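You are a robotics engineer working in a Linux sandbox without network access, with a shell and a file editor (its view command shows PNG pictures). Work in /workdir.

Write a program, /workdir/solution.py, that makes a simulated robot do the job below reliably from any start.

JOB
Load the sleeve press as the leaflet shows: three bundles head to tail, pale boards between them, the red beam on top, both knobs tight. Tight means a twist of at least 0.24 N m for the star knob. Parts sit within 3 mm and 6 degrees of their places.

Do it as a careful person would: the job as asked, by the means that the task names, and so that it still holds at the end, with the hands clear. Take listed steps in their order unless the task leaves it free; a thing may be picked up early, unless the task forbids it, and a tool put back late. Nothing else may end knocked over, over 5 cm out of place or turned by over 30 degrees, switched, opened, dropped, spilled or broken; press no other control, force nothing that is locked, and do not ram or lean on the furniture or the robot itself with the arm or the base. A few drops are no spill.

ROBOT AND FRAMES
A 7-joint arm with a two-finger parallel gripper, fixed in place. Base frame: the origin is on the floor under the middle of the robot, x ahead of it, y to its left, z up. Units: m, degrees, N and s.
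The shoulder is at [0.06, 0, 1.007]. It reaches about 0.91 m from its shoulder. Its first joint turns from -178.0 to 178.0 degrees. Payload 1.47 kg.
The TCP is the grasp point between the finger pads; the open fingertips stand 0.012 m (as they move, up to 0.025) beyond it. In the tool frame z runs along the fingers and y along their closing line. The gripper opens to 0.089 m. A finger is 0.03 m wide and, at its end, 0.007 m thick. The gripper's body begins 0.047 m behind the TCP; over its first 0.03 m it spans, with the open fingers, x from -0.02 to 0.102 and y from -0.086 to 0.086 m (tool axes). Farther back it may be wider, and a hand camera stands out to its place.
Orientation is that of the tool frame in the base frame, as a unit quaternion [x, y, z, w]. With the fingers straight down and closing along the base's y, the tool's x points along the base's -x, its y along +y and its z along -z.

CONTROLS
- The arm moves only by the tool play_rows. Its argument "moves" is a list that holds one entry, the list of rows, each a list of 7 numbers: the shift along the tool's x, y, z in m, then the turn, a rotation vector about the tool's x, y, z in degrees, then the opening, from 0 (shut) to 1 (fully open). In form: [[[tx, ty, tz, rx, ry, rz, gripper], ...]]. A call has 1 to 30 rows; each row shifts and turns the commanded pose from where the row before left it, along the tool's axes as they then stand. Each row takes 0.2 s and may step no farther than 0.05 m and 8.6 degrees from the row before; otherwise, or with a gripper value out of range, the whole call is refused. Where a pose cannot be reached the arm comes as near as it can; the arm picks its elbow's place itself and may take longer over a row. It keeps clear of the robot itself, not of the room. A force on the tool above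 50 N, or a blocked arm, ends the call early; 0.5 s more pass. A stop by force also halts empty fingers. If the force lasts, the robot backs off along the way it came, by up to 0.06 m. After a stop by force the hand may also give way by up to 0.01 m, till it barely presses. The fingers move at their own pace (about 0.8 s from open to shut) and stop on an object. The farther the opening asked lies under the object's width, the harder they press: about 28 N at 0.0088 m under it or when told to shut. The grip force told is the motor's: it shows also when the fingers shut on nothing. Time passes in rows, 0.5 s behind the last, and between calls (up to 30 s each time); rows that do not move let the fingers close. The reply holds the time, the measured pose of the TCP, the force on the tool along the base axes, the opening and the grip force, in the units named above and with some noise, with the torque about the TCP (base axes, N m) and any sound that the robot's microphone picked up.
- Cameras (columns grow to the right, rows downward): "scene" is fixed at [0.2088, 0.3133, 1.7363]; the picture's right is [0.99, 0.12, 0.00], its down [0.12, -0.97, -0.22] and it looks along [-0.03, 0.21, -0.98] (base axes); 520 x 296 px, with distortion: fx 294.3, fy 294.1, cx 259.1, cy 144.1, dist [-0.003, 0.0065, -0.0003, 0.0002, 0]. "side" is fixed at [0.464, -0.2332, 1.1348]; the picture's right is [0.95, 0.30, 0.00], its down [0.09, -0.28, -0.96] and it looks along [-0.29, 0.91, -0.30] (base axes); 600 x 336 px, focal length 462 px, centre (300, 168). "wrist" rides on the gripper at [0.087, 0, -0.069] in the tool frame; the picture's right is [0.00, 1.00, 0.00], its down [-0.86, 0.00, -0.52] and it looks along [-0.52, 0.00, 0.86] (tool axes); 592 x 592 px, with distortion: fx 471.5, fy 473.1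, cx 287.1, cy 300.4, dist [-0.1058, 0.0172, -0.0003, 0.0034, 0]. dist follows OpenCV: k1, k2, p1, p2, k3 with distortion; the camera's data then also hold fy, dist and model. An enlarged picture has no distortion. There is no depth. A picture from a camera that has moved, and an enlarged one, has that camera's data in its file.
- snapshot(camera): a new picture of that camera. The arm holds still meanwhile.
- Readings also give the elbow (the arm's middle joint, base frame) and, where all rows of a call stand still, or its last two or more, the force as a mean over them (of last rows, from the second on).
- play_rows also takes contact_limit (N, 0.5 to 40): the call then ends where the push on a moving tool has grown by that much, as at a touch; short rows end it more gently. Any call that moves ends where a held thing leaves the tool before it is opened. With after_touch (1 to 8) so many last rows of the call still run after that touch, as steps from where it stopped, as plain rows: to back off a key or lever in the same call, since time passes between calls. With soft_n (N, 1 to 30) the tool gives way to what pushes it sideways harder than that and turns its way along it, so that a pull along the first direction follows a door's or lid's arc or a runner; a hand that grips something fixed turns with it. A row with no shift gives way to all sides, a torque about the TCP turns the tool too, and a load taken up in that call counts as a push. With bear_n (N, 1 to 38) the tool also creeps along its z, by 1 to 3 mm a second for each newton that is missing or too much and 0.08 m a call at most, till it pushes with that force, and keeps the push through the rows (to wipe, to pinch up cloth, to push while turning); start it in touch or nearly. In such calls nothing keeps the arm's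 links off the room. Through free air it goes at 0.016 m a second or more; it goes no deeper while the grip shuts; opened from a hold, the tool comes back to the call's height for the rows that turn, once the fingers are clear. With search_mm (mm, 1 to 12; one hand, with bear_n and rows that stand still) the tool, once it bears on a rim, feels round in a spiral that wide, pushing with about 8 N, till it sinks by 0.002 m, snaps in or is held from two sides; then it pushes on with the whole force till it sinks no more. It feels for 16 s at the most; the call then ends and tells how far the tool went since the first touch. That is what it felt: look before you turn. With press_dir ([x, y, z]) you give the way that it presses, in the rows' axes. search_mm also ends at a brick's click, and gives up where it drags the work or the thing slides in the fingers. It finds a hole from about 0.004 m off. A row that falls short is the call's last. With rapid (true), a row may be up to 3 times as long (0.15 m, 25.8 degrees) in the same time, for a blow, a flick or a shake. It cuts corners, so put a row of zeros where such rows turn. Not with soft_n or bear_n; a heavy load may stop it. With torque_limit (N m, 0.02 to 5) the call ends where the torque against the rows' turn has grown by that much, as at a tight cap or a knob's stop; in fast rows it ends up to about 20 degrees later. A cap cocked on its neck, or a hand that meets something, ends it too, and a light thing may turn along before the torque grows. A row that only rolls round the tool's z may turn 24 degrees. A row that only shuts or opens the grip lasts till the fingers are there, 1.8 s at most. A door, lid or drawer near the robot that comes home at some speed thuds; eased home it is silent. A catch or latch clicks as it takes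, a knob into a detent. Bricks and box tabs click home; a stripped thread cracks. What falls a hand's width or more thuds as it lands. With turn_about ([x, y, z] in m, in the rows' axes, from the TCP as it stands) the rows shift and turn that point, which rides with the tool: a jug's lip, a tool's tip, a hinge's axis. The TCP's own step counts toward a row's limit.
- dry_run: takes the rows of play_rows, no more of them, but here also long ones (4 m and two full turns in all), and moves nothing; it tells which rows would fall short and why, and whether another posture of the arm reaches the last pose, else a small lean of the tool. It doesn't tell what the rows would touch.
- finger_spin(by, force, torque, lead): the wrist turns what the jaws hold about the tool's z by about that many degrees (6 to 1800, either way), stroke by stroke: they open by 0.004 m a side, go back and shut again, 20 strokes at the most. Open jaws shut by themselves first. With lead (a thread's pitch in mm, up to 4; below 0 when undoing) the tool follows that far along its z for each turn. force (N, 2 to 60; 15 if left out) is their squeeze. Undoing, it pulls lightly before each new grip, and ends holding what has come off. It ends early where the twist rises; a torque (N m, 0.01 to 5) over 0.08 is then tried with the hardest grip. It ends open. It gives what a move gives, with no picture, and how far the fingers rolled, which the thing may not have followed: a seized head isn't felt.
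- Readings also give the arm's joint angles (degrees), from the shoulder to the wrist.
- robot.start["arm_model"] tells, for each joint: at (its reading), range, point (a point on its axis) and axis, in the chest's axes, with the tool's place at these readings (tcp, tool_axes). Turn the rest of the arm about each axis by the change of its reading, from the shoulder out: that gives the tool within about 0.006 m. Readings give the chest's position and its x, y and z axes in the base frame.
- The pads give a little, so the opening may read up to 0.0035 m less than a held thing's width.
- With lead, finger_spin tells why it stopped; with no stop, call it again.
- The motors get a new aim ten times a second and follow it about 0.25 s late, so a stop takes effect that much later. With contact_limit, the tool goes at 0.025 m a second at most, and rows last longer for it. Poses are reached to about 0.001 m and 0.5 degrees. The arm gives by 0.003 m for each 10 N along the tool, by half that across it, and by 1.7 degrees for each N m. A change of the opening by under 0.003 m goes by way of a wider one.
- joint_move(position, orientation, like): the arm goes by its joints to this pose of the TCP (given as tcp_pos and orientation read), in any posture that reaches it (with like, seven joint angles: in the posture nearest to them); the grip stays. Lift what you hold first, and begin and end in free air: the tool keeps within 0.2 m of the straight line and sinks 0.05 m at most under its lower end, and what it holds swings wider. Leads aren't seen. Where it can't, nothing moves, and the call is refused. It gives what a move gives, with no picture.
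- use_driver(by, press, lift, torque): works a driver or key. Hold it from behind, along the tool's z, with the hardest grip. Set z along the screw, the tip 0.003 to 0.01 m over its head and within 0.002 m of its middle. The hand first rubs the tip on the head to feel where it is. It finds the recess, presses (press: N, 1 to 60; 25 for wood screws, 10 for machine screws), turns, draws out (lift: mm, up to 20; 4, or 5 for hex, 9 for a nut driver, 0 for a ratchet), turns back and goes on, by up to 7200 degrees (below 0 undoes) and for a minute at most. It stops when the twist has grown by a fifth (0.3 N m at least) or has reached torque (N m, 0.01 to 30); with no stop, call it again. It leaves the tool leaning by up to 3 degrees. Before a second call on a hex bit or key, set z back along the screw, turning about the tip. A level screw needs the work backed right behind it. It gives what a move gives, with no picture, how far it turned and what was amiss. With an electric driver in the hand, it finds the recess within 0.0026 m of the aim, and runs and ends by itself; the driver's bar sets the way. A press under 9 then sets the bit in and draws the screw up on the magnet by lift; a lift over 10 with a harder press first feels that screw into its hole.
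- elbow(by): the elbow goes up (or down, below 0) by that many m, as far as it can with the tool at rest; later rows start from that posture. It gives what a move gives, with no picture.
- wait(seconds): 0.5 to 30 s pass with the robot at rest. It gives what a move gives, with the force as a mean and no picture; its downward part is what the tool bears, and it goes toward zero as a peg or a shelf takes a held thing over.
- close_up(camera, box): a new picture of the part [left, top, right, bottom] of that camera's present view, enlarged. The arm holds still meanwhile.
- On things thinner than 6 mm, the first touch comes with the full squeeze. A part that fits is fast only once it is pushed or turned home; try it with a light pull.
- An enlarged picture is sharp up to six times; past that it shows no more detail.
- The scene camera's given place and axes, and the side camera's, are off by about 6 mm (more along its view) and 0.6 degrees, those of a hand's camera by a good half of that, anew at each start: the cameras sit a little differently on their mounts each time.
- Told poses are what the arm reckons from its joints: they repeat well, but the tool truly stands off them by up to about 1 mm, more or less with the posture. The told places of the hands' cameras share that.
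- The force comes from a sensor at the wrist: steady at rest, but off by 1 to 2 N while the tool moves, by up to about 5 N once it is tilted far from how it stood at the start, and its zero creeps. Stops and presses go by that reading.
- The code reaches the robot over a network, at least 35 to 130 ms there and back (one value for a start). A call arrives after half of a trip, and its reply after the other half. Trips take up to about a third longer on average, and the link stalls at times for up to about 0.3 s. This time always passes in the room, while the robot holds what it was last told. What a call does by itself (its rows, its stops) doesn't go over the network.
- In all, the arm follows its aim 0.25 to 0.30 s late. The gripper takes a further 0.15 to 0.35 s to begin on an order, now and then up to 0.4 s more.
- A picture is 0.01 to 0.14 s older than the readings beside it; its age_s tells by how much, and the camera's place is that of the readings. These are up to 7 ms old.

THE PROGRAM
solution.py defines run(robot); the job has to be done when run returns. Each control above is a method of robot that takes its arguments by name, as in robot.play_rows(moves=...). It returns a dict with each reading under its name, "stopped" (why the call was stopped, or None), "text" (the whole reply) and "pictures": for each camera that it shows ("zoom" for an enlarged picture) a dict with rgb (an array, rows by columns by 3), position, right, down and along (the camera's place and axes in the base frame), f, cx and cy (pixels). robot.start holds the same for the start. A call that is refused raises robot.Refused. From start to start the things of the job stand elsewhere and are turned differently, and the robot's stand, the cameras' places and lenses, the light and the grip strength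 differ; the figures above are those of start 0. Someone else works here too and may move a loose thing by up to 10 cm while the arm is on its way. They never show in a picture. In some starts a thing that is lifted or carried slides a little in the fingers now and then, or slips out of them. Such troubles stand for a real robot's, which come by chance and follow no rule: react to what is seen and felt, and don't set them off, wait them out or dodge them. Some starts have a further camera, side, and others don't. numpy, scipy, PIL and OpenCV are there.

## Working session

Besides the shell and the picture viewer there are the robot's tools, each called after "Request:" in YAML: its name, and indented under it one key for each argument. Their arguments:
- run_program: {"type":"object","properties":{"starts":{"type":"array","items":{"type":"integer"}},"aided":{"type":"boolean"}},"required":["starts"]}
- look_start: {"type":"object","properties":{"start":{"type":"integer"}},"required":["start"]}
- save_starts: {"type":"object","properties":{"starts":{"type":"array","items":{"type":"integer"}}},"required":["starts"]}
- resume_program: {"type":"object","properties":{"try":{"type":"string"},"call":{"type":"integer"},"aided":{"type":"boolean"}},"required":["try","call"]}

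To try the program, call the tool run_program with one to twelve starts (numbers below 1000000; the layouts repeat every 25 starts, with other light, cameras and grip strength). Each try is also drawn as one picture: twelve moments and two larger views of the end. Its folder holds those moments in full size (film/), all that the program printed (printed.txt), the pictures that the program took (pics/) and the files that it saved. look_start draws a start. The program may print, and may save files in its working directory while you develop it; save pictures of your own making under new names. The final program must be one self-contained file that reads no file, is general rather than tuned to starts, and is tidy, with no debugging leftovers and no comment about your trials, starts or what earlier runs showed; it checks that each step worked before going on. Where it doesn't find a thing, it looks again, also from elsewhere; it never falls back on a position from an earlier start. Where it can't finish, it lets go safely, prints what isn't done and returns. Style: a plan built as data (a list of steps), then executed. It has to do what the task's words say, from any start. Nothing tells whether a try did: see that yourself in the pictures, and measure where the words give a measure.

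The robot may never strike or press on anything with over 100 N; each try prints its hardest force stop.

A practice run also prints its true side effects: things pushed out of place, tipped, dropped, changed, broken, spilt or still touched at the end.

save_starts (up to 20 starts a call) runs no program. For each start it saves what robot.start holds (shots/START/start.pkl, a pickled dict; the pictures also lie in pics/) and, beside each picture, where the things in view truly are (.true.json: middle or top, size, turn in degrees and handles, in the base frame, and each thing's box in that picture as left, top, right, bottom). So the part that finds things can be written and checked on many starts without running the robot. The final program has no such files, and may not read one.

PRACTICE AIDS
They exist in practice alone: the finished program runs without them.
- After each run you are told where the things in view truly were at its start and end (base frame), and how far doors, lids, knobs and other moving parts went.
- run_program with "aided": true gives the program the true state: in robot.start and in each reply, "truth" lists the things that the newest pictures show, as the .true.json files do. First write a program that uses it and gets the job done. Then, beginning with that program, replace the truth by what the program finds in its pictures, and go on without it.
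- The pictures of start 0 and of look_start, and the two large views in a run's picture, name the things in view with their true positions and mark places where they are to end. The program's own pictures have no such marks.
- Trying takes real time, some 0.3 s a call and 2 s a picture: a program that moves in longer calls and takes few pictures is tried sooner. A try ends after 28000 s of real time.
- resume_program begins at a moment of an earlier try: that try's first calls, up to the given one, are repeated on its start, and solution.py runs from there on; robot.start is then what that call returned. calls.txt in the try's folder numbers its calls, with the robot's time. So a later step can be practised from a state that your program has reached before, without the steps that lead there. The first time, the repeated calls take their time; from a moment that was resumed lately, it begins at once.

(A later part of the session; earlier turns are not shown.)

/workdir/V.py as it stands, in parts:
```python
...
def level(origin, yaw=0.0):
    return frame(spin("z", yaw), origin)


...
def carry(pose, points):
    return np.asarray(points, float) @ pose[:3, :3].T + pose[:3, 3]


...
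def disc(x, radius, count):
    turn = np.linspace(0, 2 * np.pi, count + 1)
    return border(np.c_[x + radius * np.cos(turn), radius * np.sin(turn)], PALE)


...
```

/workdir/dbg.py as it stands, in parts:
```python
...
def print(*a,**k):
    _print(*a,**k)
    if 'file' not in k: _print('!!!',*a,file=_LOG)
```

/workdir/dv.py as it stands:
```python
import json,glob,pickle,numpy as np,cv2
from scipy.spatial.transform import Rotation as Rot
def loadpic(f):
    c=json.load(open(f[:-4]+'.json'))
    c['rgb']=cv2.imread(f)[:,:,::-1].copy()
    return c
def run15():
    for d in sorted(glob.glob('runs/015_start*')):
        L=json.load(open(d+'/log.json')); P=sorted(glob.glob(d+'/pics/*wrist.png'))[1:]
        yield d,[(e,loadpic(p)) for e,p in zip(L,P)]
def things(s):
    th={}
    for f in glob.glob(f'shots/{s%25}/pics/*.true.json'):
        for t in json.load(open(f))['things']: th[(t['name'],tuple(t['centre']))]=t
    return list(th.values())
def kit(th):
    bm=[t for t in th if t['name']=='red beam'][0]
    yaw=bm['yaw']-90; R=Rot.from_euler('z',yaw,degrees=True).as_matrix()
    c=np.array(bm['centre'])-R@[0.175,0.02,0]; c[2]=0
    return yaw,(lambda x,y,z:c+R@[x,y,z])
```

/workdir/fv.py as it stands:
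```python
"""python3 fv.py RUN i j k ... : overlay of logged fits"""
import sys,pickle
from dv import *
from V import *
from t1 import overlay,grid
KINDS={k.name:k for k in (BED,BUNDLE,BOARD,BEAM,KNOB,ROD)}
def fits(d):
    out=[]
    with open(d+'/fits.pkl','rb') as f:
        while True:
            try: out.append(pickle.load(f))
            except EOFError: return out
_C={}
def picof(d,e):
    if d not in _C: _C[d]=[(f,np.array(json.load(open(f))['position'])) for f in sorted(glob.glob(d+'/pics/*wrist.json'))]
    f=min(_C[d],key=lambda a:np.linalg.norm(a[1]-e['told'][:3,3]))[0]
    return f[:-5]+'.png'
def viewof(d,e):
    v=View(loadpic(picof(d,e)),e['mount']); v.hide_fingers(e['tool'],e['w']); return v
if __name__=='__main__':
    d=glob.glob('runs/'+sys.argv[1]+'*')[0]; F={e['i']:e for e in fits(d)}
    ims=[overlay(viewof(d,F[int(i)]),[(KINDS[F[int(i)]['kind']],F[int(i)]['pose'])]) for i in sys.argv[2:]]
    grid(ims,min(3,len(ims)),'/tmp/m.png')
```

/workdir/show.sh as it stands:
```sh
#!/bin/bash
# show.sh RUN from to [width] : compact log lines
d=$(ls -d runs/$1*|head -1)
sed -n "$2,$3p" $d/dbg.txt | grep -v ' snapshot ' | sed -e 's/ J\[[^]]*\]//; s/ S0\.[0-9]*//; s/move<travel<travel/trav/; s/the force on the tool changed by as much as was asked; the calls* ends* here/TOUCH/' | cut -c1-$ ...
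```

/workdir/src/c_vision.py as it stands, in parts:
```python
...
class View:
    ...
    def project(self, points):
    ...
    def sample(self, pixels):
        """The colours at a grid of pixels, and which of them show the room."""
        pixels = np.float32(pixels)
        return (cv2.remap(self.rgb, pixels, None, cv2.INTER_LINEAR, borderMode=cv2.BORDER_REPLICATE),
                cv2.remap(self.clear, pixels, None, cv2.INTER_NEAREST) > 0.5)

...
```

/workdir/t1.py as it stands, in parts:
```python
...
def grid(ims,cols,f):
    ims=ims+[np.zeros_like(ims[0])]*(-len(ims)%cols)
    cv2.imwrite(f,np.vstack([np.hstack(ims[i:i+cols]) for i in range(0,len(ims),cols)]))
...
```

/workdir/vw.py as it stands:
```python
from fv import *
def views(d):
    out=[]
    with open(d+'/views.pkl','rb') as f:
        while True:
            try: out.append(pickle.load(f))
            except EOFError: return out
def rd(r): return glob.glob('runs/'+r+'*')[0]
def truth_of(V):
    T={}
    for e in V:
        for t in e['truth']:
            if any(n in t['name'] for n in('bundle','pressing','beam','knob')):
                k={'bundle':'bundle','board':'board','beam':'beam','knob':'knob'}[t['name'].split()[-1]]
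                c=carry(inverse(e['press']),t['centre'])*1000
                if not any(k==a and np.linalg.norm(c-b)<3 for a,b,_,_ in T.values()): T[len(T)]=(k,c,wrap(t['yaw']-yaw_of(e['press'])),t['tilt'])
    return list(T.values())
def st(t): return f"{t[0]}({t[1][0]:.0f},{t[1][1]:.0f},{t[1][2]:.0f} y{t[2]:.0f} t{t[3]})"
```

```bash
cd /workdir; cat > kl.sh <<'E'
#!/bin/bash
# kl.sh RUN : knob recovery log
d=$(ls -d runs/$1*|head -1); echo "#### $d"
sed -n '/===== set a knob on the left/,$p' $d/dbg.txt | grep "DROP\|TRUTH\|FOUND\|^!!!\|silhouette\|plan_\|=====" | sed -E 's/ (beam|board|bundle)\([^)]*\)//g; s/set a knob on the//' | uniq | cut -c1-${2:-200} | grep -v injected | paste -sd'\n' | sed -z 's/\nFOUND/ FOUND/g; s/ p0.0//g; s/ p-0.0//g'
E
chmod +x kl.sh; ./kl.sh 030_start1021; ./kl.sh 030_start1009; ./kl.sh 030_start1003 | head -50
```

```text
#### runs/030_start1021
=====  left rod
DROP knob -1 [259.9 52.2 156.9 | h87.7 t-0.3]
    silhouette knob [350.0 53.3 -28.0 | 10.0 r180.0] cover 9012 share 0.85
TRUTH  knob(260,-30,-6 y-0 t0) knob(350,53,-18 y-170 t180) FOUND knob(260,-30,-5 y58 t0) knob(350,53,-18 y10 t180) stack 6
DROP knob 0.19 [83.5 -14.9 157.0 | h100.0 t0.0]
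    silhouette knob [172.7 2.1 0.8 | 180.0 r90.0] cover 7398 share 0.89
    silhouette knob [349.5 53.8 -28.0 | 5.0 r180.0] cover 8971 share 0.84
TRUTH  knob(173,-8,2 y1 t90) knob(350,53,-18 y-170 t180) FOUND knob(173,-8,1 y180 t90) knob(350,54,-18 y5 t180) stack 6
> plan_shift knob take [172.6 -14.2 13.8 | h90.0 t55.0] off 0 open 20 put [186.9 -115.2 17.4 | h178.1 t60.0] slant 85
    silhouette knob [167.5 -111.5 0.8 | -92.5 r90.0] cover 10377 share 0.96
    silhouette knob [350.0 53.3 -28.0 | -15.0 r180.0] cover 9005 share 0.85
TRUTH  knob(178,-111,2 y89 t90) knob(350,53,-18 y-170 t180) FOUND knob(178,-112,1 y-93 t90) knob(350,53,-18 y-15 t180) stack 6
> plan_shift knob take [166.3 -111.5 14.2 | h177.5 t-30.0] off 0 open 20 put [146.6 -115.1 10.2 | h0.3 t60.0] slant 0
TRUTH  knob(158,-114,-6 y-70 t0) knob(350,53,-18 y-170 t180) FOUND knob(157,-115,-5 y90 t0) knob(349,53,-18 y38 t0) stack 6
DROP knob -1 [158.0 -114.0 156.5 | h91.1 t-0.1]
    silhouette knob [112.6 -89.3 -16.0 | 20.0 r180.0] cover 11646 share 0.94
    silhouette knob [350.0 53.3 -28.0 | 50.0 r180.0] cover 9059 share 0.85
TRUTH  knob(113,-89,-6 y-149 t180) knob(350,53,-18 y-170 t180) FOUND knob(113,-89,-6 y20 t180) knob(350,53,-18 y50 t180) stack 6
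> plan_shift knob take [114.4 -89.6 12.8 | h-10.0 t-15.0] off 2 open 20 put [102.9 -116.4 13.3 | h4.6 t60.0] slant 105
    silhouette knob [350.0 53.3 -28.0 | -10.0 r180.0] cover 8976 share 0.84
TRUTH  knob(350,53,-18 y-170 t180) knob(93,-115,-6 y-47 t0) FOUND knob(91,-116,-6 y63 t0) knob(350,53,-18 y-10 t180) stack 6
=====  right rod
> plan_shift knob take [348.2 53.6 0.8 | h170.0 t-15.0] off -2 open 20 put [237.1 -116.9 13.4 | h173.8 t60.0] slant 105
TRUTH  knob(-94,-1,114 y6 t0) knob(248,-115,-6 y-12 t0) FOUND knob(248,-115,-5 y45 t0) stack 6
DROP knob -1 [248.4 -116.2 169.9 | h75.8 t0.4]
TRUTH  knob(-94,-1,114 y6 t0) knob(249,-115,-6 y-10 t0) FOUND knob(248,-115,-5 y98 t0) stack 6
DROP knob -1 [249.0 -114.4 170.1 | h83.8 t0.2]
TRUTH  knob(-94,-1,114 y6 t0) knob(366,-108,-18 y15 t0) FOUND knob(366,-108,-18 y73 t0) stack 6
!!!  right rod: the knob isn't seen where it was
TRUTH  knob(-94,-1,114 y6 t0) knob(366,-108,-18 y15 t0) FOUND knob(366,-108,-18 y73 t0) stack 6
!!!  right rod: the knob isn't seen where it was
TRUTH  knob(-94,-1,114 y6 t0) knob(366,-108,-18 y15 t0) FOUND knob(365,-108,-18 y74 t0) stack 6
DROP knob -1 [366.5 -108.3 169.9 | h102.7 t0.0]
    silhouette knob [376.3 -135.7 -11.2 | 20.0 r90.0] cover 6154 share 0.85
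TRUTH  knob(-94,-1,114 y6 t0) knob(374,-125,-10 y17 t90) FOUND knob(373,-126,-11 y20 t90) stack 6
> plan_shift knob take [377.4 -138.8 1.8 | h110.0 t55.0] off 0 open 20 put [221.3 -128.3 14.2 | h83.5 t-30.0] slant 5
TRUTH  knob(-94,-1,114 y6 t0) knob(220,-135,-6 y-15 t0) FOUND knob(219,-136,-5 y94 t0) stack 6
===== take the hand away
!!! The press is loaded and both knobs are tight.
#### runs/030_start1009
=====  left rod
DROP knob -1 [241.9 -23.3 156.6 | h76.0 t0.1]
TRUTH  knob(241,-20,-6 y-95 t0) knob(259,54,-6 y-0 t0) FOUND knob(242,-19,-5 y65 t0) knob(260,55,-5 y59 t0) stack 6
DROP knob 0.1 [102.5 -11.6 157.3 | h94.0 t0.1]
    silhouette knob [363.8 -40.0 -28.0 | 12.4 r180.0] cover 8374 share 0.83
TRUTH  knob(259,54,-6 y-0 t0) knob(362,-40,-18 y-56 t180) FOUND knob(261,55,-5 y59 t0) knob(364,-40,-18 y12 t180) stack 6
DROP knob 0.4 [23.9 18.2 156.9 | h104.4 t-0.0]
    silhouette knob [129.6 37.4 5.0 | 37.4 r0.0] cover 7983 share 0.93
    silhouette knob [362.9 -40.0 -28.0 | -10.1 r180.0] cover 8446 share 0.83
TRUTH  knob(128,36,-3 y10 t22) knob(362,-40,-18 y-56 t180) FOUND knob(130,37,-5 y37 t0) knob(363,-40,-18 y-10 t180) stack 6
> plan_shift knob take [135.2 38.1 19.7 | h-172.6 t18.0] off 5 open 16 put [120.5 -120.6 19.7 | h95.4 t18.0] slant 0
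!!!  left rod: the knob isn't seen where it was
    silhouette knob [129.6 37.4 5.0 | 4.9 r0.0] cover 7375 share 0.93
    silhouette knob [362.9 -40.0 -28.0 | 2.4 r180.0] cover 8354 share 0.83
TRUTH  knob(128,36,-3 y10 t22) knob(362,-40,-18 y-56 t180) FOUND knob(130,37,-5 y5 t0) knob(363,-40,-18 y2 t180) stack 6
> plan_shift knob None
> plan_shift knob take [363.7 -38.4 0.8 | h62.4 t-15.0] off 1 open 20 put [237.1 -117.1 13.3 | h172.9 t60.0] slant 105
    silhouette knob [129.6 37.4 5.0 | 72.4 r0.0] cover 7587 share 0.92
TRUTH  knob(128,36,-3 y10 t22) knob(248,-123,-6 y87 t0) FOUND knob(250,-122,-5 y92 t0) knob(130,37,-5 y72 t0) stack 6
=====  right rod
> plan_shift knob take [135.1 38.6 19.7 | h-167.6 t18.0] off 3 open 16 put [120.5 -120.6 19.7 | h95.2 t18.0] slant 0
!!!  right rod: the knob isn't seen where it was
    silhouette knob [129.6 37.4 5.0 | 9.9 r0.0] cover 7962 share 0.92
TRUTH  knob(-95,-0,114 y124 t0) knob(128,36,-3 y10 t22) FOUND knob(130,37,-5 y10 t0) stack 6
> plan_shift knob None
> plan_drag knob touch [138.7 38.9 33.7 | h-170.1 t30.0] pull [ 33. -23.   0.]
    silhouette knob [131.8 23.1 -16.0 | 59.9 r180.0] cover 6957 share 0.93
TRUTH  knob(-95,-0,114 y124 t0) knob(129,23,-2 y20 t46) FOUND knob(132,23,-6 y60 t180) stack 6
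> plan_shift knob None
> plan_drag knob None
!!!  right rod: there is no way to get at the knob
    silhouette knob [131.3 23.6 -16.0 | 39.9 r180.0] cover 6968 share 0.94
TRUTH  knob(-95,-0,114 y124 t0) knob(129,23,-2 y20 t46) FOUND knob(131,24,-6 y40 t180) stack 6
> plan_shift knob None
> plan_drag knob touch [138.4 29.5 33.7 | h-140.1 t30.0] pull [40. -4.  0.]
    silhouette knob [129.6 31.1 5.0 | 17.4 r0.0] cover 7326 share 0.92
TRUTH  knob(-95,-0,114 y124 t0) knob(128,31,-2 y2 t25) FOUND knob(130,31,-5 y17 t0) stack 6
> plan_shift knob None
> plan_drag knob touch [138.4 33.9 33.7 | h-162.6 t30.0] pull [ 35. -19.   0.]
    silhouette knob [130.9 24.0 5.0 | -5.1 r0.0] cover 6696 share 0.91
TRUTH  knob(-95,-0,114 y124 t0) knob(129,25,-2 y11 t45) FOUND knob(131,24,-5 y-5 t0) stack 6
> plan_shift knob take [140.5 23.2 20.5 | h174.9 t32.0] off 10 open 16 put [140.6 -124.6 20.5 | h93.6 t32.0] slant 0
!!!  right rod: the knob isn't seen where it was
    silhouette knob [130.5 24.5 -16.0 | 19.9 r180.0] cover 6810 share 0.93
TRUTH  knob(-95,-0,114 y124 t0) knob(129,25,-2 y11 t45) FOUND knob(130,24,-6 y20 t180) stack 6
> plan_shift knob None
> plan_drag knob touch [139.2 27.6 33.7 | h-160.1 t30.0] pull [ 36. -17.   0.]
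    silhouette knob [138.3 37.1 5.9 | 84.9 r45.0] cover 7423 share 0.89
TRUTH  knob(-95,-0,114 y124 t0) knob(131,38,-2 y-27 t46) FOUND knob(131,38,-2 y85 t45) stack 6
> plan_shift knob None
> plan_drag knob touch [135.7 37.4 45.3 | h174.9 t15.0] pull [40. -4.  0.]
    silhouette knob [135.7 38.7 5.9 | -115.1 r45.0] cover 9149 share 0.87
TRUTH  knob(-95,-0,114 y124 t0) knob(137,38,1 y-95 t90) FOUND knob(142,36,-2 y-115 t45) stack 6
> plan_shift knob None
> plan_drag knob touch [144.4 39.9 45.3 | h-115.1 t15.0] pull [ 36. -17.   0.]
    silhouette knob [157.5 29.8 -16.0 | 34.9 r180.0] cover 11932 share 0.93
TRUTH  knob(-95,-0,114 y124 t0) knob(157,28,-6 y164 t180) FOUND knob(158,30,-6 y35 t180) stack 6
> plan_shift knob take [158.3 31.4 12.8 | h64.9 t-15.0] off 2 open 20 put [142.8 -115.0 13.3 | h0.1 t60.0] slant 105
TRUTH  knob(-95,-0,114 y124 t0) knob(131,-113,-6 y74 t0) FOUND knob(131,-112,-5 y81 t0) stack 6
DROP knob -1 [130.9 -113.0 170.1 | h81.3 t0.2]
    silhouette knob [83.8 -75.1 -16.0 | 39.9 r180.0] cover 12644 share 0.93
TRUTH  knob(-95,-0,114 y124 t0) knob(83,-76,-6 y29 t180) FOUND knob(84,-75,-6 y40 t180) stack 6
> plan_shift knob take [83.2 -76.8 12.8 | h-110.1 t-15.0] off -2 open 20 put [63.1 -117.9 13.3 | h9.6 t60.0] slant 105
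TRUTH  knob(-95,-0,114 y124 t0) knob(52,-121,-6 y55 t0) FOUND knob(54,-120,-5 y62 t0) stack 6
DROP knob -1 [54.1 -119.9 169.9 | h136.7 t-0.1]
    silhouette knob [28.2 -169.4 -16.0 | 47.4 r180.0] cover 10203 share 0.92
TRUTH  knob(-95,-0,114 y124 t0) knob(27,-170,-6 y-119 t180) FOUND knob(28,-169,-6 y47 t180) stack 6
> plan_shift knob take [27.7 -167.6 12.8 | h107.4 t-15.0] off 1 open 20 put [3.7 -170.4 13.3 | h18.2 t60.0] slant 105
!!!  right rod: the part slipped out of the fingers
    silhouette knob [12.2 -173.3 -16.0 | 9.9 r180.0] cover 13008 share 0.92
TRUTH  knob(-95,-0,114 y124 t0) knob(11,-174,-6 y-118 t180) FOUND knob(12,-173,-6 y10 t180) stack 6
> plan_shift knob take [11.9 -171.5 12.8 | h99.9 t-15.0] off -0 open 20 put [3.7 -170.4 13.4 | h18.2 t60.0] slant 105
TRUTH  knob(-7,-177,-6 y71 t0) knob(-95,-0,114 y124 t0) FOUND knob(-6,-177,-5 y77 t0) stack 6
DROP knob -1 [-6.5 -177.9 169.4 | h106.8 t0.1]
    silhouette knob [-62.0 -188.4 -16.0 | 27.4 r180.0] cover 10474 share 0.93
TRUTH  knob(-64,-188,-6 y137 t180) knob(-95,-0,114 y124 t0) FOUND knob(-62,-188,-6 y27 t180) stack 6
> plan_shift knob take [-62.9 -186.8 12.8 | h117.4 t-15.0] off 0 open 20 put [-75.3 -172.9 13.4 | h27.3 t60.0] slant 105
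TRUTH  knob(-75,-173,-2 y-173 t46) knob(-95,-0,114 y124 t0) FOUND knob(-72,-170,-5 y52 t0) stack 6
!!!  right rod: the knob isn't seen where it was
===== let go
!!! Not done:  right rod; take the hand away
#### runs/030_start1003
=====  left rod
DROP knob 0.25 [83.3 27.9 156.7 | h106.6 t0.0]
TRUTH  knob(193,45,-6 y9 t0) knob(275,-10,-6 y-58 t0) FOUND knob(275,-11,-5 y50 t0) knob(192,45,-5 y67 t0) stack 6
DROP knob 0.28 [21.0 18.6 157.1 | h113.9 t0.0]
TRUTH  knob(-43,191,-18 y107 t0) knob(275,-10,-6 y-58 t0) FOUND knob(275,-11,-5 y51 t0) stack 6
TRUTH  knob(-43,191,-18 y107 t0) knob(275,-10,-6 y-58 t0) FOUND knob(275,-11,-5 y51 t0) stack 6
DROP knob 0.4 [19.6 -3.4 156.8 | h116.8 t0.1]
    silhouette knob [139.3 -21.4 5.0 | 55.0 r0.0] cover 6951 share 0.96
TRUTH  knob(-43,191,-18 y107 t0) knob(142,-21,-1 y-82 t45) FOUND knob(139,-21,-5 y55 t0) stack 6
    silhouette knob [139.3 -21.8 5.0 | 15.0 r0.0] cover 8513 share 0.95
TRUTH  knob(-43,191,-18 y107 t0) knob(142,-21,-1 y-82 t45) FOUND knob(139,-22,-5 y15 t0) stack 6
> plan_shift knob None
> plan_drag knob touch [148.2 -19.4 33.7 | h-165.0 t30.0] pull [20. 35.  0.]
    silhouette knob [140.0 0.7 5.9 | 175.0 r45.0] cover 7849 share 0.95
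TRUTH  knob(-43,191,-18 y107 t0) knob(141,-7,-2 y-53 t46) FOUND knob(139,-7,-2 y175 t45) stack 6
    silhouette knob [139.1 -0.1 5.9 | -175.0 r45.0] cover 6699 share 0.95
TRUTH  knob(-43,191,-18 y107 t0) knob(141,-7,-2 y-53 t46) FOUND knob(140,-8,-2 y-175 t45) stack 6
> plan_shift knob None
> plan_drag knob touch [139.8 -7.5 42.3 | h5.0 t0.0] pull [26. 31.  0.]
    silhouette knob [143.3 -16.4 5.0 | 50.0 r0.0] cover 9036 share 0.96
TRUTH  knob(-43,191,-18 y107 t0) knob(144,-17,-5 y-56 t5) FOUND knob(143,-16,-5 y50 t0) stack 6
    silhouette knob [143.8 -16.0 5.0 | 25.0 r0.0] cover 9021 share 0.95
TRUTH  knob(-43,191,-18 y107 t0) knob(144,-17,-5 y-56 t5) FOUND knob(144,-16,-5 y25 t0) stack 6
> plan_shift knob None
> plan_drag knob touch [152.2 -12.1 33.7 | h-155.0 t30.0] pull [14. 38.  0.]
    silhouette knob [147.0 -4.2 5.9 | 172.5 r45.0] cover 6869 share 0.89
TRUTH  knob(-43,191,-18 y107 t0) knob(147,-11,-2 y-41 t46) FOUND knob(146,-12,-2 y172 t45) stack 6
    silhouette knob [147.9 -3.9 5.9 | 165.0 r45.0] cover 8322 share 0.89
TRUTH  knob(-43,191,-18 y107 t0) knob(147,-11,-2 y-41 t46) FOUND knob(146,-11,-2 y165 t45) stack 6
> plan_shift knob None
> plan_drag knob touch [146.0 -11.1 42.3 | h-15.0 t0.0] pull [35. 20.  0.]
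    silhouette knob [151.9 -12.3 5.9 | 132.5 r45.0] cover 7309 share 0.88
TRUTH  knob(-43,191,-18 y107 t0) knob(147,-17,-2 y-50 t46) FOUND knob(146,-17,-2 y132 t45) stack 6
    silhouette knob [152.2 -12.5 5.9 | 135.0 r45.0] cover 6278 share 0.90
TRUTH  knob(-43,191,-18 y107 t0) knob(147,-17,-2 y-50 t46) FOUND knob(147,-18,-2 y135 t45) stack 6
> plan_shift knob None
> plan_drag knob touch [150.3 -21.1 45.3 | h135.0 t15.0] pull [28. 28.  0.]
    silhouette knob [138.4 -26.7 5.0 | 70.0 r0.0] cover 8292 share 0.96
TRUTH  knob(-43,191,-18 y107 t0) knob(139,-27,-5 y-67 t6) FOUND knob(138,-27,-5 y70 t0) stack 6
    silhouette knob [138.4 -27.1 5.0 | -20.0 r0.0] cover 8386 share 0.96
TRUTH  knob(-43,191,-18 y107 t0) knob(139,-27,-5 y-67 t6) FOUND knob(138,-27,-5 y-20 t0) stack 6
> plan_shift knob take [144.0 -27.6 19.7 | h175.0 t18.0] off 5 open 16 put [141.8 -120.3 19.7 | h108.8 t18.0] slant 0
TRUTH  knob(-43,191,-18 y107 t0) knob(141,-117,-6 y-133 t0) FOUND knob(140,-118,-5 y78 t0) stack 6
TRUTH  knob(-43,191,-18 y107 t0) knob(141,-117,-6 y-133 t0) FOUND knob(140,-118,-5 y79 t0) stack 6
!!!  left rod: no knob can be gripped
TRUTH  knob(-43,191,-18 y107 t0) knob(141,-117,-6 y-133 t0) FOUND knob(140,-118,-5 y79 t0) stack 6
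TRUTH  knob(-43,191,-18 y107 t0) knob(141,-117,-6 y-133 t0) FOUND knob(140,-118,-5 y78 t0) stack 6
=====  right rod
TRUTH  knob(-43,191,-18 y107 t0) knob(-95,-4,114 y-100 t0) FOUND stack 6
```

```bash
cd /workdir; cat > bf.py <<'E'
import sys,re,glob
for d in sorted(glob.glob('runs/'+sys.argv[1]+'*')):
    lim=float(sys.argv[2]) if len(sys.argv)>2 else 9
    for l in open(d+'/dbg.txt'):
        m=re.search(r' F\[(.*?)\]',l)
        if m:
            f=[float(x) for x in m[1].split(',')]
            if (f[0]**2+f[1]**2)**.5>lim/2 or abs(f[2])>lim or 'passed its limit' in l: print(d[-4:],re.sub(r' J\[.*?\]| S0\.\d+','',l.rstrip())[:230])
E
python3 bf.py 030 12 | head -30; n=$(grep -n "===== set a knob on the right" runs/030_start1003/dbg.txt | cut -d: -f1); ./show.sh 030_start1003 $((n-16)) $((n+4)) 300; tail -12 runs/030_start1021/dbg.txt | cut -c1-250
```

```text
1003   635 t1403 set_knob<carry_out<carry_out 5 {'bear_n': 8, 'search_mm': 4} [-94.3 0.3 135.6 | h124.7 t0.2] w34.7 F[12.5, 0.5, 8.7] the tool went since the first touch: [-0.0002, 0.0, -0.0004]
1014   406 t826 set_knob<carry_out<carry_out 5 {'bear_n': 8, 'search_mm': 4} [-93.9 -0.7 135.8 | h125.9 t0.6] w34.8 F[2.5, -10.6, 9.1] the tool went since the first touch: [-0.0006, 0.0, -0.0003]
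1014   667 t1471 set_knob<carry_out<carry_out 5 {'bear_n': 8, 'search_mm': 4} [93.6 0.2 135.4 | h110.9 t0.3] w35.1 F[3.0, -5.9, 6.4] the tool went since the first touch: [-0.0003, -0.0001, -0.0001]
1021   431 t872 set_knob<carry_out<carry_out 5 {'bear_n': 8, 'search_mm': 4} [-93.6 0.5 135.2 | h111.4 t0.4] w34.8 F[4.2, 8.2, 4.9] the tool went since the first touch: [0.0, -0.0001, -0.0006]
1021   625 t1300 set_knob<carry_out<carry_out 5 {'bear_n': 8, 'search_mm': 4} [94.2 0.1 134.5 | h97.6 t-0.1] w35.5 F[-3.2, -7.2, 12.1] the tool went since the first touch: [0.0001, -0.0001, -0.0007]
  628 t1381 trav 10  [-93.0 0.1 156.3 | h126.1 t-0.1] w35.4 F[-0.3, 0.2, -0.4] 
    fit#61 measure_held knob [-92.8 -0.6 144.9 | 111.6 p0.8 r0.1] 0.85/0.88
> measure_held knob [-92.9 -0.4 145.1 | 111.6 p0.8 r0.1] in hand [-0.5 -0.2 11.2]
  630 t1382 move<approach<settle 2 {'contact_limit': 12} [-94.5 0.6 147.1 | h126.1 t-0.2] w35.4 F[-0.4, 0.3, -0.6] 
  631 t1383 move<settle<line_up 2  [-94.5 0.6 147.4 | h126.1 t-0.2] w35.4 F[-0.3, 0.3, -0.4] 
  632 t1384 move<settle<line_up 2  [-94.5 0.6 147.3 | h126.1 t-0.2] w35.4 F[-0.3, 0.3, -0.5] 
    fit#62 measure_held knob [-94.2 0.2 136.1 | 111.5 p1.1 r0.1] 0.83/0.88
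> measure_held knob [-94.2 0.2 136.1 | 111.5 p1.1 r0.1] in hand [-0.4  0.  11.2]
  634 t1385 feel<lower 3 {'contact_limit': 4} [-93.9 0.4 138.9 | h126.1 t-0.2] w35.4 F[-0.6, 0.3, -0.4] 
> lower short -4.3 [-93.6 0.0 127.7 | 111.5 p1.1 r0.1]
  635 t1403 set_knob<carry_out<carry_out 5 {'bear_n': 8, 'search_mm': 4} [-94.3 0.3 135.6 | h124.7 t0.2] w34.7 F[12.5, 0.5, 8.7] the tool went since the first touch: [-0.0002, 0.0, -0.0004]
    fit#63 measure_held knob [-94.1 -0.1 124.7 | 110.7 p0.7 r0.0] 0.83/0.79
> measure_held knob [-93.9 -0.3 124.4 | 110.7 p0.7 r0.0] in hand [-0.8 -0.  11.2]
===== set a knob on the right rod
  637 t1405 move<rise_to<travel 3  [-102.6 -9.3 163.4 | h125.3 t-0.3] w88.7 F[-0.3, 0.2, -0.3] 
  638 t1406 move<rise_to<travel 2  [-94.5 0.9 170.5 | h124.8 t0.1] w88.7 F[-0.3, 0.4, -0.4] 
  639 t1408 trav 10  [-169.6 -102.6 297.2 | h90.0 t28.0] w88.7 F[-0.1, 0.6, -0.6] 
    fit#82 measure_held knob [94.2 0.5 135.6 | 110.8 p0.6 r-0.1] 0.86/0.92
> measure_held knob [94.2 0.4 135.5 | 110.8 p0.6 r-0.1] in hand [-0.6  0.4 11.2]
  624 t1282 feel<lower 3 {'contact_limit': 4} [94.3 0.6 141.8 | h95.9 t-0.2] w35.9 F[-0.3, -0.6, -0.6] J[44, 39, 12, 72, -8, 70, 4] S0.590 stopped in row 3: TOUCH
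> lower short -1.5 [94.8 -0.0 130.5 | 110.8 p0.6 r-0.1]
  625 t1300 set_knob<carry_out<carry_out 5 {'bear_n': 8, 'search_mm': 4} [94.2 0.1 134.5 | h97.6 t-0.1] w35.5 F[-3.2, -7.2, 12.1] J[43, 39, 12, 73, -8, 69, 3] S0.588 the tool went since the first touch: [0.0001, -0.0001, -0.0007]
  626 snapshot wrist
    fit#83 measure_held knob [94.1 -0.1 124.6 | 109.8 p0.4 r0.1] 0.83/0.83
> measure_held knob [94.3 -1.6 123.2 | 109.8 p0.4 r0.1] in hand [-1.7 -0.1 11.2]
===== take the hand away
  627 t1301 move<rise_to<travel 3  [92.9 1.0 161.9 | h97.6 t-0.5] w88.4 F[0.1, 0.0, 0.1] J[43, 39, 12, 69, -8, 73, 3] S0.598 heard: thud
  628 t1303 move<travel<travel 7  [-0.3 -70.0 257.6 | h90.0 t28.1] w88.4 F[0.6, -0.7, -0.2] J[49, 5, 14, 112, -16, 38, 28] S0.462 
!!! The press is loaded and both knobs are tight.
```

```bash
cd /workdir; cat runs/02[689]*/dbg.txt runs/030*/dbg.txt | grep "> follow" | grep -v "p-\?0.0 r-\?0.0" | head -20; cat runs/02[689]*/dbg.txt runs/030*/dbg.txt | grep -c "> follow";  cat runs/02[689]*/dbg.txt runs/030*/dbg.txt | grep " follow knob" | grep fit# | awk '{print $NF}' | cut -d/ -f2 | sort | uniq -c | tr '\n' ' '; ./kl.sh 030_start1001;  ./kl.sh 030_start1014; ./kl.sh 030_start1007 | head -12
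```

```text
> follow knob [218.5 -54.6 -2.5 | 96.1 p-0.2 r0.0] off 8.9
> follow knob [219.3 -54.7 -2.5 | 145.2 p-0.2 r-0.0] off 9.0
> follow knob [219.6 -54.3 -2.0 | 148.4 p0.1 r-0.0] off 1.6
> follow knob [111.8 -84.6 -3.2 | 119.2 p0.1 r0.0] off 9.0
901
      1 0.24       2 0.29       1 0.37       1 0.38       2 0.41       2 0.50       1 0.53       1 0.55       1 0.58       2 0.59       1 0.61       1 0.62       1 0.65       2 0.68       4 0.71       2 0.72       5 0.73       5 0.74      16 0.76       4 0.77       1 0.78      21 0.79       8 0.81      26 0.82       2 0.83       3 0.84      46 0.85       1 0.86       2 0.87      42 0.88      11 0.89      12 0.91       9 0.92       6 0.94       3 0.95       7 0.96       2 0.97       1 1.00 #### runs/030_start1001
=====  left rod
DROP knob -1 [272.4 65.6 157.1 | h100.5 t-0.0]
TRUTH  knob(277,-37,-6 y66 t0) knob(343,69,-18 y-138 t180) FOUND knob(278,-37,-6 y123 t0) knob(344,69,-18 y134 t0) stack 6
DROP knob -1 [276.7 -36.7 156.8 | h93.7 t-0.4]
    silhouette knob [343.9 69.6 -28.0 | 52.5 r180.0] cover 8920 share 0.86
TRUTH  knob(218,-54,-6 y153 t180) knob(343,69,-18 y-138 t180) FOUND knob(219,-54,-5 y95 t0) knob(344,70,-18 y52 t180) stack 6
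DROP knob -1 [219.0 -54.5 157.0 | h95.9 t0.3]
    silhouette knob [343.3 69.2 -28.0 | 145.0 r180.0] cover 8914 share 0.86
TRUTH  knob(219,-55,-6 y152 t180) knob(343,69,-18 y-138 t180) FOUND knob(220,-54,-5 y139 t0) knob(343,69,-18 y145 t180) stack 6
=====  right rod
> plan_shift knob take [344.9 70.0 0.8 | h25.0 t-15.0] off -1 open 20 put [203.3 -119.1 13.3 | h13.6 t60.0] slant 105
TRUTH  knob(-95,0,107 y171 t180) knob(193,-122,-6 y-1 t0) FOUND knob(193,-122,-6 y107 t0) stack 6
DROP knob -1 [192.6 -122.0 169.8 | h108.0 t-0.1]
TRUTH  knob(-95,0,107 y171 t180) knob(231,-74,-6 y-76 t180) FOUND knob(231,-74,-5 y122 t0) stack 6
!!!  right rod: the knob isn't seen where it was
    silhouette knob [231.0 -74.1 -16.0 | 37.5 r180.0] cover 11092 share 0.94
TRUTH  knob(-95,0,107 y171 t180) knob(231,-74,-6 y-76 t180) FOUND knob(231,-74,-6 y37 t180) stack 6
> plan_shift knob take [231.7 -72.4 12.8 | h67.5 t-15.0] off 2 open 20 put [203.3 -119.1 13.3 | h13.6 t60.0] slant 105
    silhouette knob [227.7 -121.6 0.8 | 100.0 r90.0] cover 10863 share 0.95
TRUTH  knob(-95,0,107 y171 t180) knob(217,-123,1 y-79 t90) FOUND knob(217,-123,1 y100 t90) stack 6
> plan_shift knob take [232.1 -120.8 12.9 | h-170.0 t60.0] off 0 open 20 put [217.5 -104.6 15.3 | h103.6 t-25.0] slant 5
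TRUTH  knob(-95,0,107 y171 t180) knob(220,-114,-6 y-91 t0) FOUND knob(220,-114,-6 y121 t0) stack 6
DROP knob -1 [220.6 -114.2 169.5 | h105.4 t0.1]
    silhouette knob [275.3 -92.9 -16.0 | 85.0 r180.0] cover 10396 share 0.95
TRUTH  knob(-95,0,107 y171 t180) knob(275,-93,-6 y-55 t180) FOUND knob(275,-93,-6 y85 t180) stack 6
> plan_shift knob take [275.4 -91.1 12.8 | h85.0 t-15.0] off 2 open 20 put [203.3 -119.1 13.4 | h13.6 t60.0] slant 105
TRUTH  knob(-95,0,107 y171 t180) knob(192,-120,-6 y-29 t0) FOUND knob(193,-120,-5 y131 t0) stack 6
DROP knob -1 [192.1 -120.5 169.8 | h101.7 t0.2]
    silhouette knob [128.4 -121.2 -16.0 | 70.0 r180.0] cover 11886 share 0.94
TRUTH  knob(-95,0,107 y171 t180) knob(128,-121,-6 y-142 t180) FOUND knob(128,-121,-6 y70 t180) stack 6
> plan_shift knob take [126.7 -120.6 12.8 | h160.0 t-15.0] off 0 open 20 put [104.5 -122.5 13.4 | h25.9 t60.0] slant 105
TRUTH  knob(-95,0,107 y171 t180) knob(96,-134,-6 y166 t0) FOUND knob(96,-134,-5 y120 t0) stack 6
===== take the hand away
!!! The press is loaded and both knobs are tight.
#### runs/030_start1014
=====  left rod
DROP knob 0.0 [141.7 37.2 156.8 | h105.2 t0.1]
    silhouette knob [275.0 25.2 -16.0 | 50.0 r180.0] cover 10806 share 0.92
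TRUTH  knob(260,-29,-6 y-0 t0) knob(275,26,-6 y129 t180) FOUND knob(260,-30,-5 y110 t0) knob(275,25,-6 y50 t180) stack 6
DROP knob -1 [259.3 -29.9 157.2 | h94.2 t0.1]
TRUTH  knob(180,-76,-6 y97 t0) knob(275,26,-6 y129 t180) FOUND knob(180,-77,-5 y104 t0) knob(274,24,-5 y123 t0) stack 6
DROP knob 0.78 [-94.1 -0.6 155.7 | h127.5 t-0.2]
    silhouette knob [275.3 25.2 -16.0 | 67.5 r180.0] cover 9917 share 0.92
TRUTH  knob(18,-71,-6 y-68 t180) knob(275,26,-6 y129 t180) FOUND knob(17,-73,-5 y131 t0) knob(275,25,-6 y67 t180) stack 6
> plan_shift knob take [19.9 -77.9 19.7 | h115.8 t18.0] off -5 open 16 put [23.3 -119.6 19.7 | h125.3 t18.0] slant 0
!!!  left rod: the knob isn't seen where it was
    silhouette knob [18.0 -71.0 -16.0 | 65.0 r180.0] cover 12347 share 0.96
    silhouette knob [275.0 25.2 -16.0 | 110.0 r-180.0] cover 10851 share 0.91
TRUTH  knob(18,-71,-6 y-68 t180) knob(275,26,-6 y129 t180) FOUND knob(18,-71,-6 y65 t180) knob(275,25,-6 y110 t180) stack 6
> plan_shift knob None
> plan_shift knob take [275.3 27.1 12.8 | h80.0 t-15.0] off 2 open 20 put [203.0 -117.4 13.3 | h7.9 t60.0] slant 105
    silhouette knob [17.8 -71.6 -16.0 | 67.5 r180.0] cover 12749 share 0.96
TRUTH  knob(18,-71,-6 y-68 t180) knob(192,-120,-6 y146 t0) FOUND knob(192,-121,-5 y101 t0) knob(18,-72,-6 y67 t180) stack 6
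=====  right rod
> plan_shift knob take [18.0 -73.4 12.8 | h-82.5 t-15.0] off -2 open 20 put [5.9 -124.8 13.3 | h34.8 t60.0] slant 105
TRUTH  knob(-1,-129,-6 y-160 t0) knob(-94,1,114 y171 t0) FOUND knob(-1,-130,-5 y104 t0) stack 6
DROP knob 0.71 [94.1 0.3 170.0 | h110.1 t-0.3]
    silhouette knob [61.4 -67.0 -16.0 | 22.5 r180.0] cover 13017 share 0.95
TRUTH  knob(-94,1,114 y171 t0) knob(61,-67,-6 y-103 t180) FOUND knob(61,-67,-6 y22 t180) stack 6
> plan_shift knob take [61.1 -68.8 12.8 | h-97.5 t-15.0] off -1 open 20 put [45.2 -123.7 13.3 | h30.3 t60.0] slant 105
TRUTH  knob(-94,1,114 y171 t0) knob(37,-132,-6 y-135 t0) FOUND knob(38,-134,-5 y129 t0) stack 6
DROP knob 0.7 [94.2 -0.0 170.0 | h110.0 t-0.1]
TRUTH  knob(-94,1,114 y171 t0) knob(111,-84,-6 y-132 t180) FOUND knob(110,-86,-5 y121 t0) stack 6
!!!  right rod: the knob isn't seen where it was
    silhouette knob [111.9 -84.4 -16.0 | 77.5 r180.0] cover 11639 share 0.92
TRUTH  knob(-94,1,114 y171 t0) knob(111,-84,-6 y-132 t180) FOUND knob(112,-84,-6 y77 t180) stack 6
> plan_shift knob take [113.7 -84.8 12.8 | h-12.5 t-15.0] off 0 open 20 put [104.1 -121.6 13.4 | h22.6 t60.0] slant 105
TRUTH  knob(-94,1,114 y171 t0) knob(92,-124,-6 y-51 t0) FOUND knob(92,-126,-5 y109 t0) stack 6
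DROP knob -1 [92.1 -125.6 169.9 | h124.0 t0.1]
    silhouette knob [133.1 -91.1 -16.0 | 85.0 r180.0] cover 11843 share 0.91
TRUTH  knob(-94,1,114 y171 t0) knob(133,-90,-6 y-50 t180) FOUND knob(133,-91,-6 y85 t180) stack 6
> plan_shift knob take [133.3 -89.3 12.8 | h85.0 t-15.0] off 2 open 20 put [123.8 -120.8 13.4 | h19.9 t60.0] slant 105
TRUTH  knob(-94,1,114 y171 t0) knob(114,-124,-6 y-26 t0) FOUND knob(113,-126,-5 y135 t0) stack 6
===== take the hand away
!!! The press is loaded and both knobs are tight.
#### runs/030_start1007
=====  left rod
DROP knob -1 [259.8 54.6 156.9 | h88.0 t3.1]
TRUTH  knob(259,-30,-6 y-0 t0) knob(259,55,-6 y1 t0) FOUND knob(260,-30,-5 y57 t0) knob(260,56,-5 y59 t0) stack 6
DROP knob -1 [260.2 -30.7 157.4 | h87.5 t3.0]
TRUTH  knob(259,55,-6 y1 t0) knob(260,-30,-6 y-0 t0) FOUND knob(260,56,-5 y60 t0) knob(261,-30,-5 y58 t0) stack 6
DROP knob -1 [260.3 55.8 156.9 | h88.9 t2.9]
TRUTH  knob(1565,324,-750 y26 t90) knob(260,-30,-6 y-0 t0) FOUND knob(261,-30,-5 y58 t0) stack 6
TRUTH  knob(1565,324,-750 y26 t90) knob(260,-30,-6 y-0 t0) FOUND knob(261,-29,-5 y58 t0) stack 6
=====  right rod
TRUTH  knob(-95,-1,114 y28 t0) knob(1565,324,-750 y26 t90) FOUND stack 6
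TRUTH  knob(-95,-1,114 y28 t0) knob(1565,324,-750 y26 t90) FOUND stack 6
```

```bash
cd /workdir; grep -n "fit#" runs/030_start1001/dbg.txt | grep knob | sed -n 1,22p | cut -c1-120; cat t1.py | head -30
```

```text
372:    fit#59 follow knob [272.2 65.4 4.0 | 115.0 p-0.1 r-0.0] 1.00/0.87
376:    fit#60 follow knob [272.3 65.0 4.1 | 115.2 p-0.0 r-0.0] 1.00/0.85
381:    fit#61 follow knob [272.2 65.7 5.3 | 114.9 p-0.1 r-0.0] 1.00/0.88
409:    fit#62 follow knob [277.2 -37.8 3.9 | 123.1 p-0.0 r-0.0] 1.00/0.85
413:    fit#63 follow knob [277.1 -37.8 4.5 | 123.7 p-0.1 r-0.0] 1.00/0.91
418:    fit#64 follow knob [277.1 -37.6 4.8 | 123.8 p0.0 r-0.0] 1.00/0.91
452:    fit#65 follow knob [219.2 -56.0 2.1 | 95.5 p0.2 r-0.0] 1.00/0.50
456:    fit#66 follow knob [218.5 -54.6 -2.5 | 96.1 p-0.2 r0.0] 1.00/0.65
461:    fit#67 follow knob [218.9 -54.9 -3.0 | 95.8 p0.0 r0.0] 1.00/0.71
498:    fit#68 follow knob [219.7 -56.1 2.6 | 145.5 p0.2 r0.0] 1.00/0.59
502:    fit#69 follow knob [219.3 -54.7 -2.5 | 145.2 p-0.2 r-0.0] 1.00/0.62
507:    fit#70 follow knob [219.6 -54.3 -2.0 | 148.4 p0.1 r-0.0] 1.00/0.61
514:    fit#71 measure_held knob [-93.7 -0.4 145.3 | 174.8 p2.0 r0.0] 0.83/0.53
521:    fit#72 measure_held knob [-93.9 0.5 136.5 | 175.3 p3.5 r0.1] 0.81/0.62
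527:    fit#73 measure_held knob [-94.1 -0.9 109.2 | 174.5 p4.2 r-0.6] 0.85/0.58
568:    fit#74 follow knob [193.3 -122.4 4.7 | 107.9 p-0.1 r0.0] 1.00/0.82
572:    fit#75 follow knob [193.1 -123.1 4.4 | 108.0 p-0.1 r-0.0] 1.00/0.82
577:    fit#76 follow knob [193.4 -122.6 5.3 | 108.5 p-0.3 r-0.0] 1.00/0.97
604:    fit#77 follow knob [231.1 -76.1 1.5 | 122.1 p0.2 r0.0] 1.00/0.55
608:    fit#78 follow knob [230.9 -73.9 -2.2 | 123.1 p0.0 r-0.0] 1.00/0.59
712:    fit#79 follow knob [220.2 -114.1 4.2 | 120.7 p-0.1 r-0.0] 1.00/0.84
716:    fit#80 follow knob [220.3 -114.3 4.6 | 120.4 p-0.0 r0.0] 1.00/0.85
from dv import *
from V import *
import time
def mkview(e,p,mount=np.eye(4)):
    v=View(p,mount); v.hide_fingers(frame(Rot.from_quat(e['q']).as_matrix(),e['tcp']),e['w']); return v
def overlay(v,items,scale=1):
    im=np.clip(v.rgb-8,0,255)[:,:,::-1].copy(); im[v.clear<.5]+=(40,0,40); im=np.clip(im,0,255).astype(np.uint8)
    im=cv2.resize(im,None,fx=scale,fy=scale,interpolation=cv2.INTER_CUBIC)
    for kind,pose in items:
        E=find_edges(v,kind,pose,2); m=abs(E.misses(pose))
        for q in v.project(carry(pose,kind.edges[:,:3])): cv2.circle(im,tuple(np.int32((q+.5)*scale)),1,(255,0,0),-1)
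        for q,mm in zip(E.pixels[E.found],m[E.found]): cv2.circle(im,tuple(np.int32((q+.5)*scale)),1,(0,255,0) if mm<1.2 else (0,0,255),-1)
    return im
def grid(ims,cols,f):
    ims=ims+[np.zeros_like(ims[0])]*(-len(ims)%cols)
    cv2.imwrite(f,np.vstack([np.hstack(ims[i:i+cols]) for i in range(0,len(ims),cols)]))
def calibrate(views,poses):
    bed=poses[0]; bed=level([*bed[:2,3],.768],yaw_of(bed))
    sets=[find_edges(v,BED,p,2) for v,p in zip(views,poses)]
    sc=np.array([.003,.003,.003,.35,.35,.35])
    def res(x):
        m=nudge(x[:6]*sc)
        for v in views: v.mount=m
        b=bed@nudge([x[6]*.01,x[7]*.01,0,0,0,x[8]])
        return np.concatenate([(e.misses(b)-x[9])*.15 for e in sets]+[x[:6]*.5])
    r=least_squares(res,np.zeros(10),loss='soft_l1',f_scale=.3); x=r.x; res(x)
    b=bed@nudge([x[6]*.01,x[7]*.01,0,0,0,x[8]])
    return views[0].mount,b,x[:6]*sc,[np.sqrt(np.mean((e.misses(b)-x[9])**2)).round(2) for e in sets]+[x[9].round(2)]
def calib_run(d,L,verbose=True):
    yaw,K=kit(things(int(d.split('start')[1]))); views=[];poses=[]
```

```bash
cd /workdir; cat > t23.py <<'E'
from vw import *
d=rd('030_start1001'); F={e['i']:e for e in fits(d)}; V=views(d)
ims=[]
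for i in (63,64,66,67,69,72):
    e=F[i]
    # nearest logged view with the same told pose, in order
    v=viewof(d,e); c=v.project(e['pose'][:3,3][None])[0].astype(int)
    im=np.clip(v.rgb-8,0,255)[:,:,::-1].astype(np.uint8)
    im=cv2.copyMakeBorder(im,110,110,110,110,0)[c[1]:c[1]+220,c[0]:c[0]+220]
    ims.append(np.uint8(255*(im/255.)**.6))
grid(ims,6,'/tmp/m.png')
E
python3 t23.py
```

```text
(no output)
```

View /tmp/m.png

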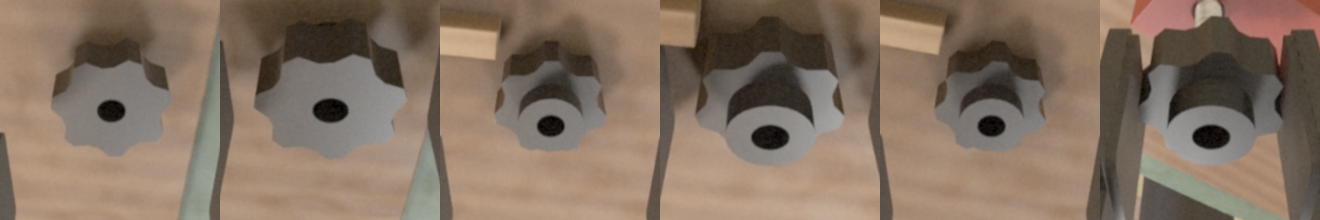

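```bash
cd /workdir; cat > t24.py <<'E'
from vw import *
RING=np.r_[disc(0,0.0075,16),disc(0,0.0115,24)][:,:3]
def ev(v,pose):
    rgb,clear=v.sample(v.project(carry(pose,RING))[None]); s=rgb.sum(-1)[clear]
    if len(s)<30: return None
    return np.percentile(s,5)/np.percentile(s,80)
out=[]
for d in sorted(glob.glob('runs/026*')+glob.glob('runs/030*')):
    o=[]
    for e in fits(d):
        if e['kind']=='knob' and e['n'] in('follow',) and 'pose' in e:
            r=ev(viewof(d,e),e['pose']); o.append('%.2f'%r if r else '-')
    print(d[5:],*o)
# survey views, by truth
U=[];D=[]
for d in sorted(glob.glob('runs/030*')):
    V=views(d)
    for k in sorted(set(e['survey'] for e in V)):
        W=[e for e in V if e['survey']==k and 'survey' in e['who'] and 'inspect' not in e['who']][:6]
        if len(W)<6 or k%2: continue
        for name,c,y,t in truth_of(W):
            if name=='knob' and -25<c[2]<5 and (t<3 or t>177):
                P=W[0]['press']@level((c+(0,0,10.5))/1000); r=[ev(viewof(d,e),P) for e in W]; r=[x for x in r if x]
                if r: (U if t<3 else D).append(round(float(np.median(r)),2))
print(sorted(U)); print(sorted(D))
E
python3 t24.py
```

```text
026_start1001 0.91 0.83 0.71 0.89 0.89 0.81
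026_start1002 0.89 0.90 0.85 0.88 0.90 0.90
026_start1003 0.89 0.92 0.93 0.92 0.84 0.73
026_start1005 0.91 0.87 0.80 0.90 0.84 0.77
026_start1007 0.92 0.90 0.87 0.94 0.91 0.84
026_start1009 0.89 0.88 0.80 0.88 0.85 0.85
026_start1010 0.89 0.89 0.89 0.88 0.85 0.82 0.89 0.94 0.93
026_start1011 0.93 0.95 0.89 0.93 0.94 0.87
026_start1012 0.93 0.87 0.80 0.96 0.87 0.77
026_start1013 0.89 0.87 0.91 0.90 0.90 0.93
026_start1014 0.93 0.88 0.74 0.93 0.86 0.74
026_start1021 0.90 0.92 0.93 0.88 0.93 0.92
030_start1001 0.90 0.84 0.73 0.91 0.89 0.79 0.31 0.14 0.12 0.31 0.15 0.12 0.94 0.76 0.68 0.31 0.13 0.92 0.73 0.67 0.92 0.79 0.74 0.90 0.64 0.71
030_start1003 0.90 0.93 0.93 0.89 0.90 0.82 0.92 0.83 0.74 0.93 0.96 0.92
030_start1007 0.92 0.90 0.87 0.93 0.91 0.86 0.92 0.90 0.85 0.93 0.91 0.85
030_start1009 0.88 0.88 0.78 0.87 0.86 0.87 0.91 0.85 0.84 0.88 0.84 0.86 0.86 0.56 0.33 0.83 0.82 0.82 0.86 0.83 0.69 0.87 0.77 0.78 0.58
030_start1014 0.92 0.87 0.74 0.93 0.86 0.73 0.94 0.75 0.68 0.29 0.95 0.79 0.68 0.91 0.87 0.83 0.92 0.76 0.74 0.23 0.69 0.40 0.95 0.78 0.77 0.99 0.92 0.91
030_start1021 0.89 0.92 0.94 0.89 0.91 0.93 0.86 0.93 0.96 0.82 0.86 0.94 0.83 0.84 0.83 0.85 0.91 0.93 0.89 0.88 0.96 0.80 0.71 0.86 0.86 0.87
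[0.93, 0.94, 0.94, 0.94, 0.95, 0.95, 0.95, 0.95, 0.95, 0.95, 0.95, 0.95, 0.95, 0.96, 0.96, 0.96, 0.96, 0.96, 0.96, 0.96, 0.96, 0.96, 0.96, 0.96, 0.96, 0.96, 0.96, 0.96, 0.96, 0.96, 0.96, 0.96, 0.97, 0.97, 0.97, 0.97, 0.97, 0.97, 0.97, 0.97, 0.98, 0.98, 0.98]
[0.48, 0.5, 0.52, 0.53, 0.54, 0.57, 0.58, 0.59, 0.62, 0.62, 0.63, 0.63, 0.63, 0.63, 0.63, 0.64, 0.64, 0.65]
```

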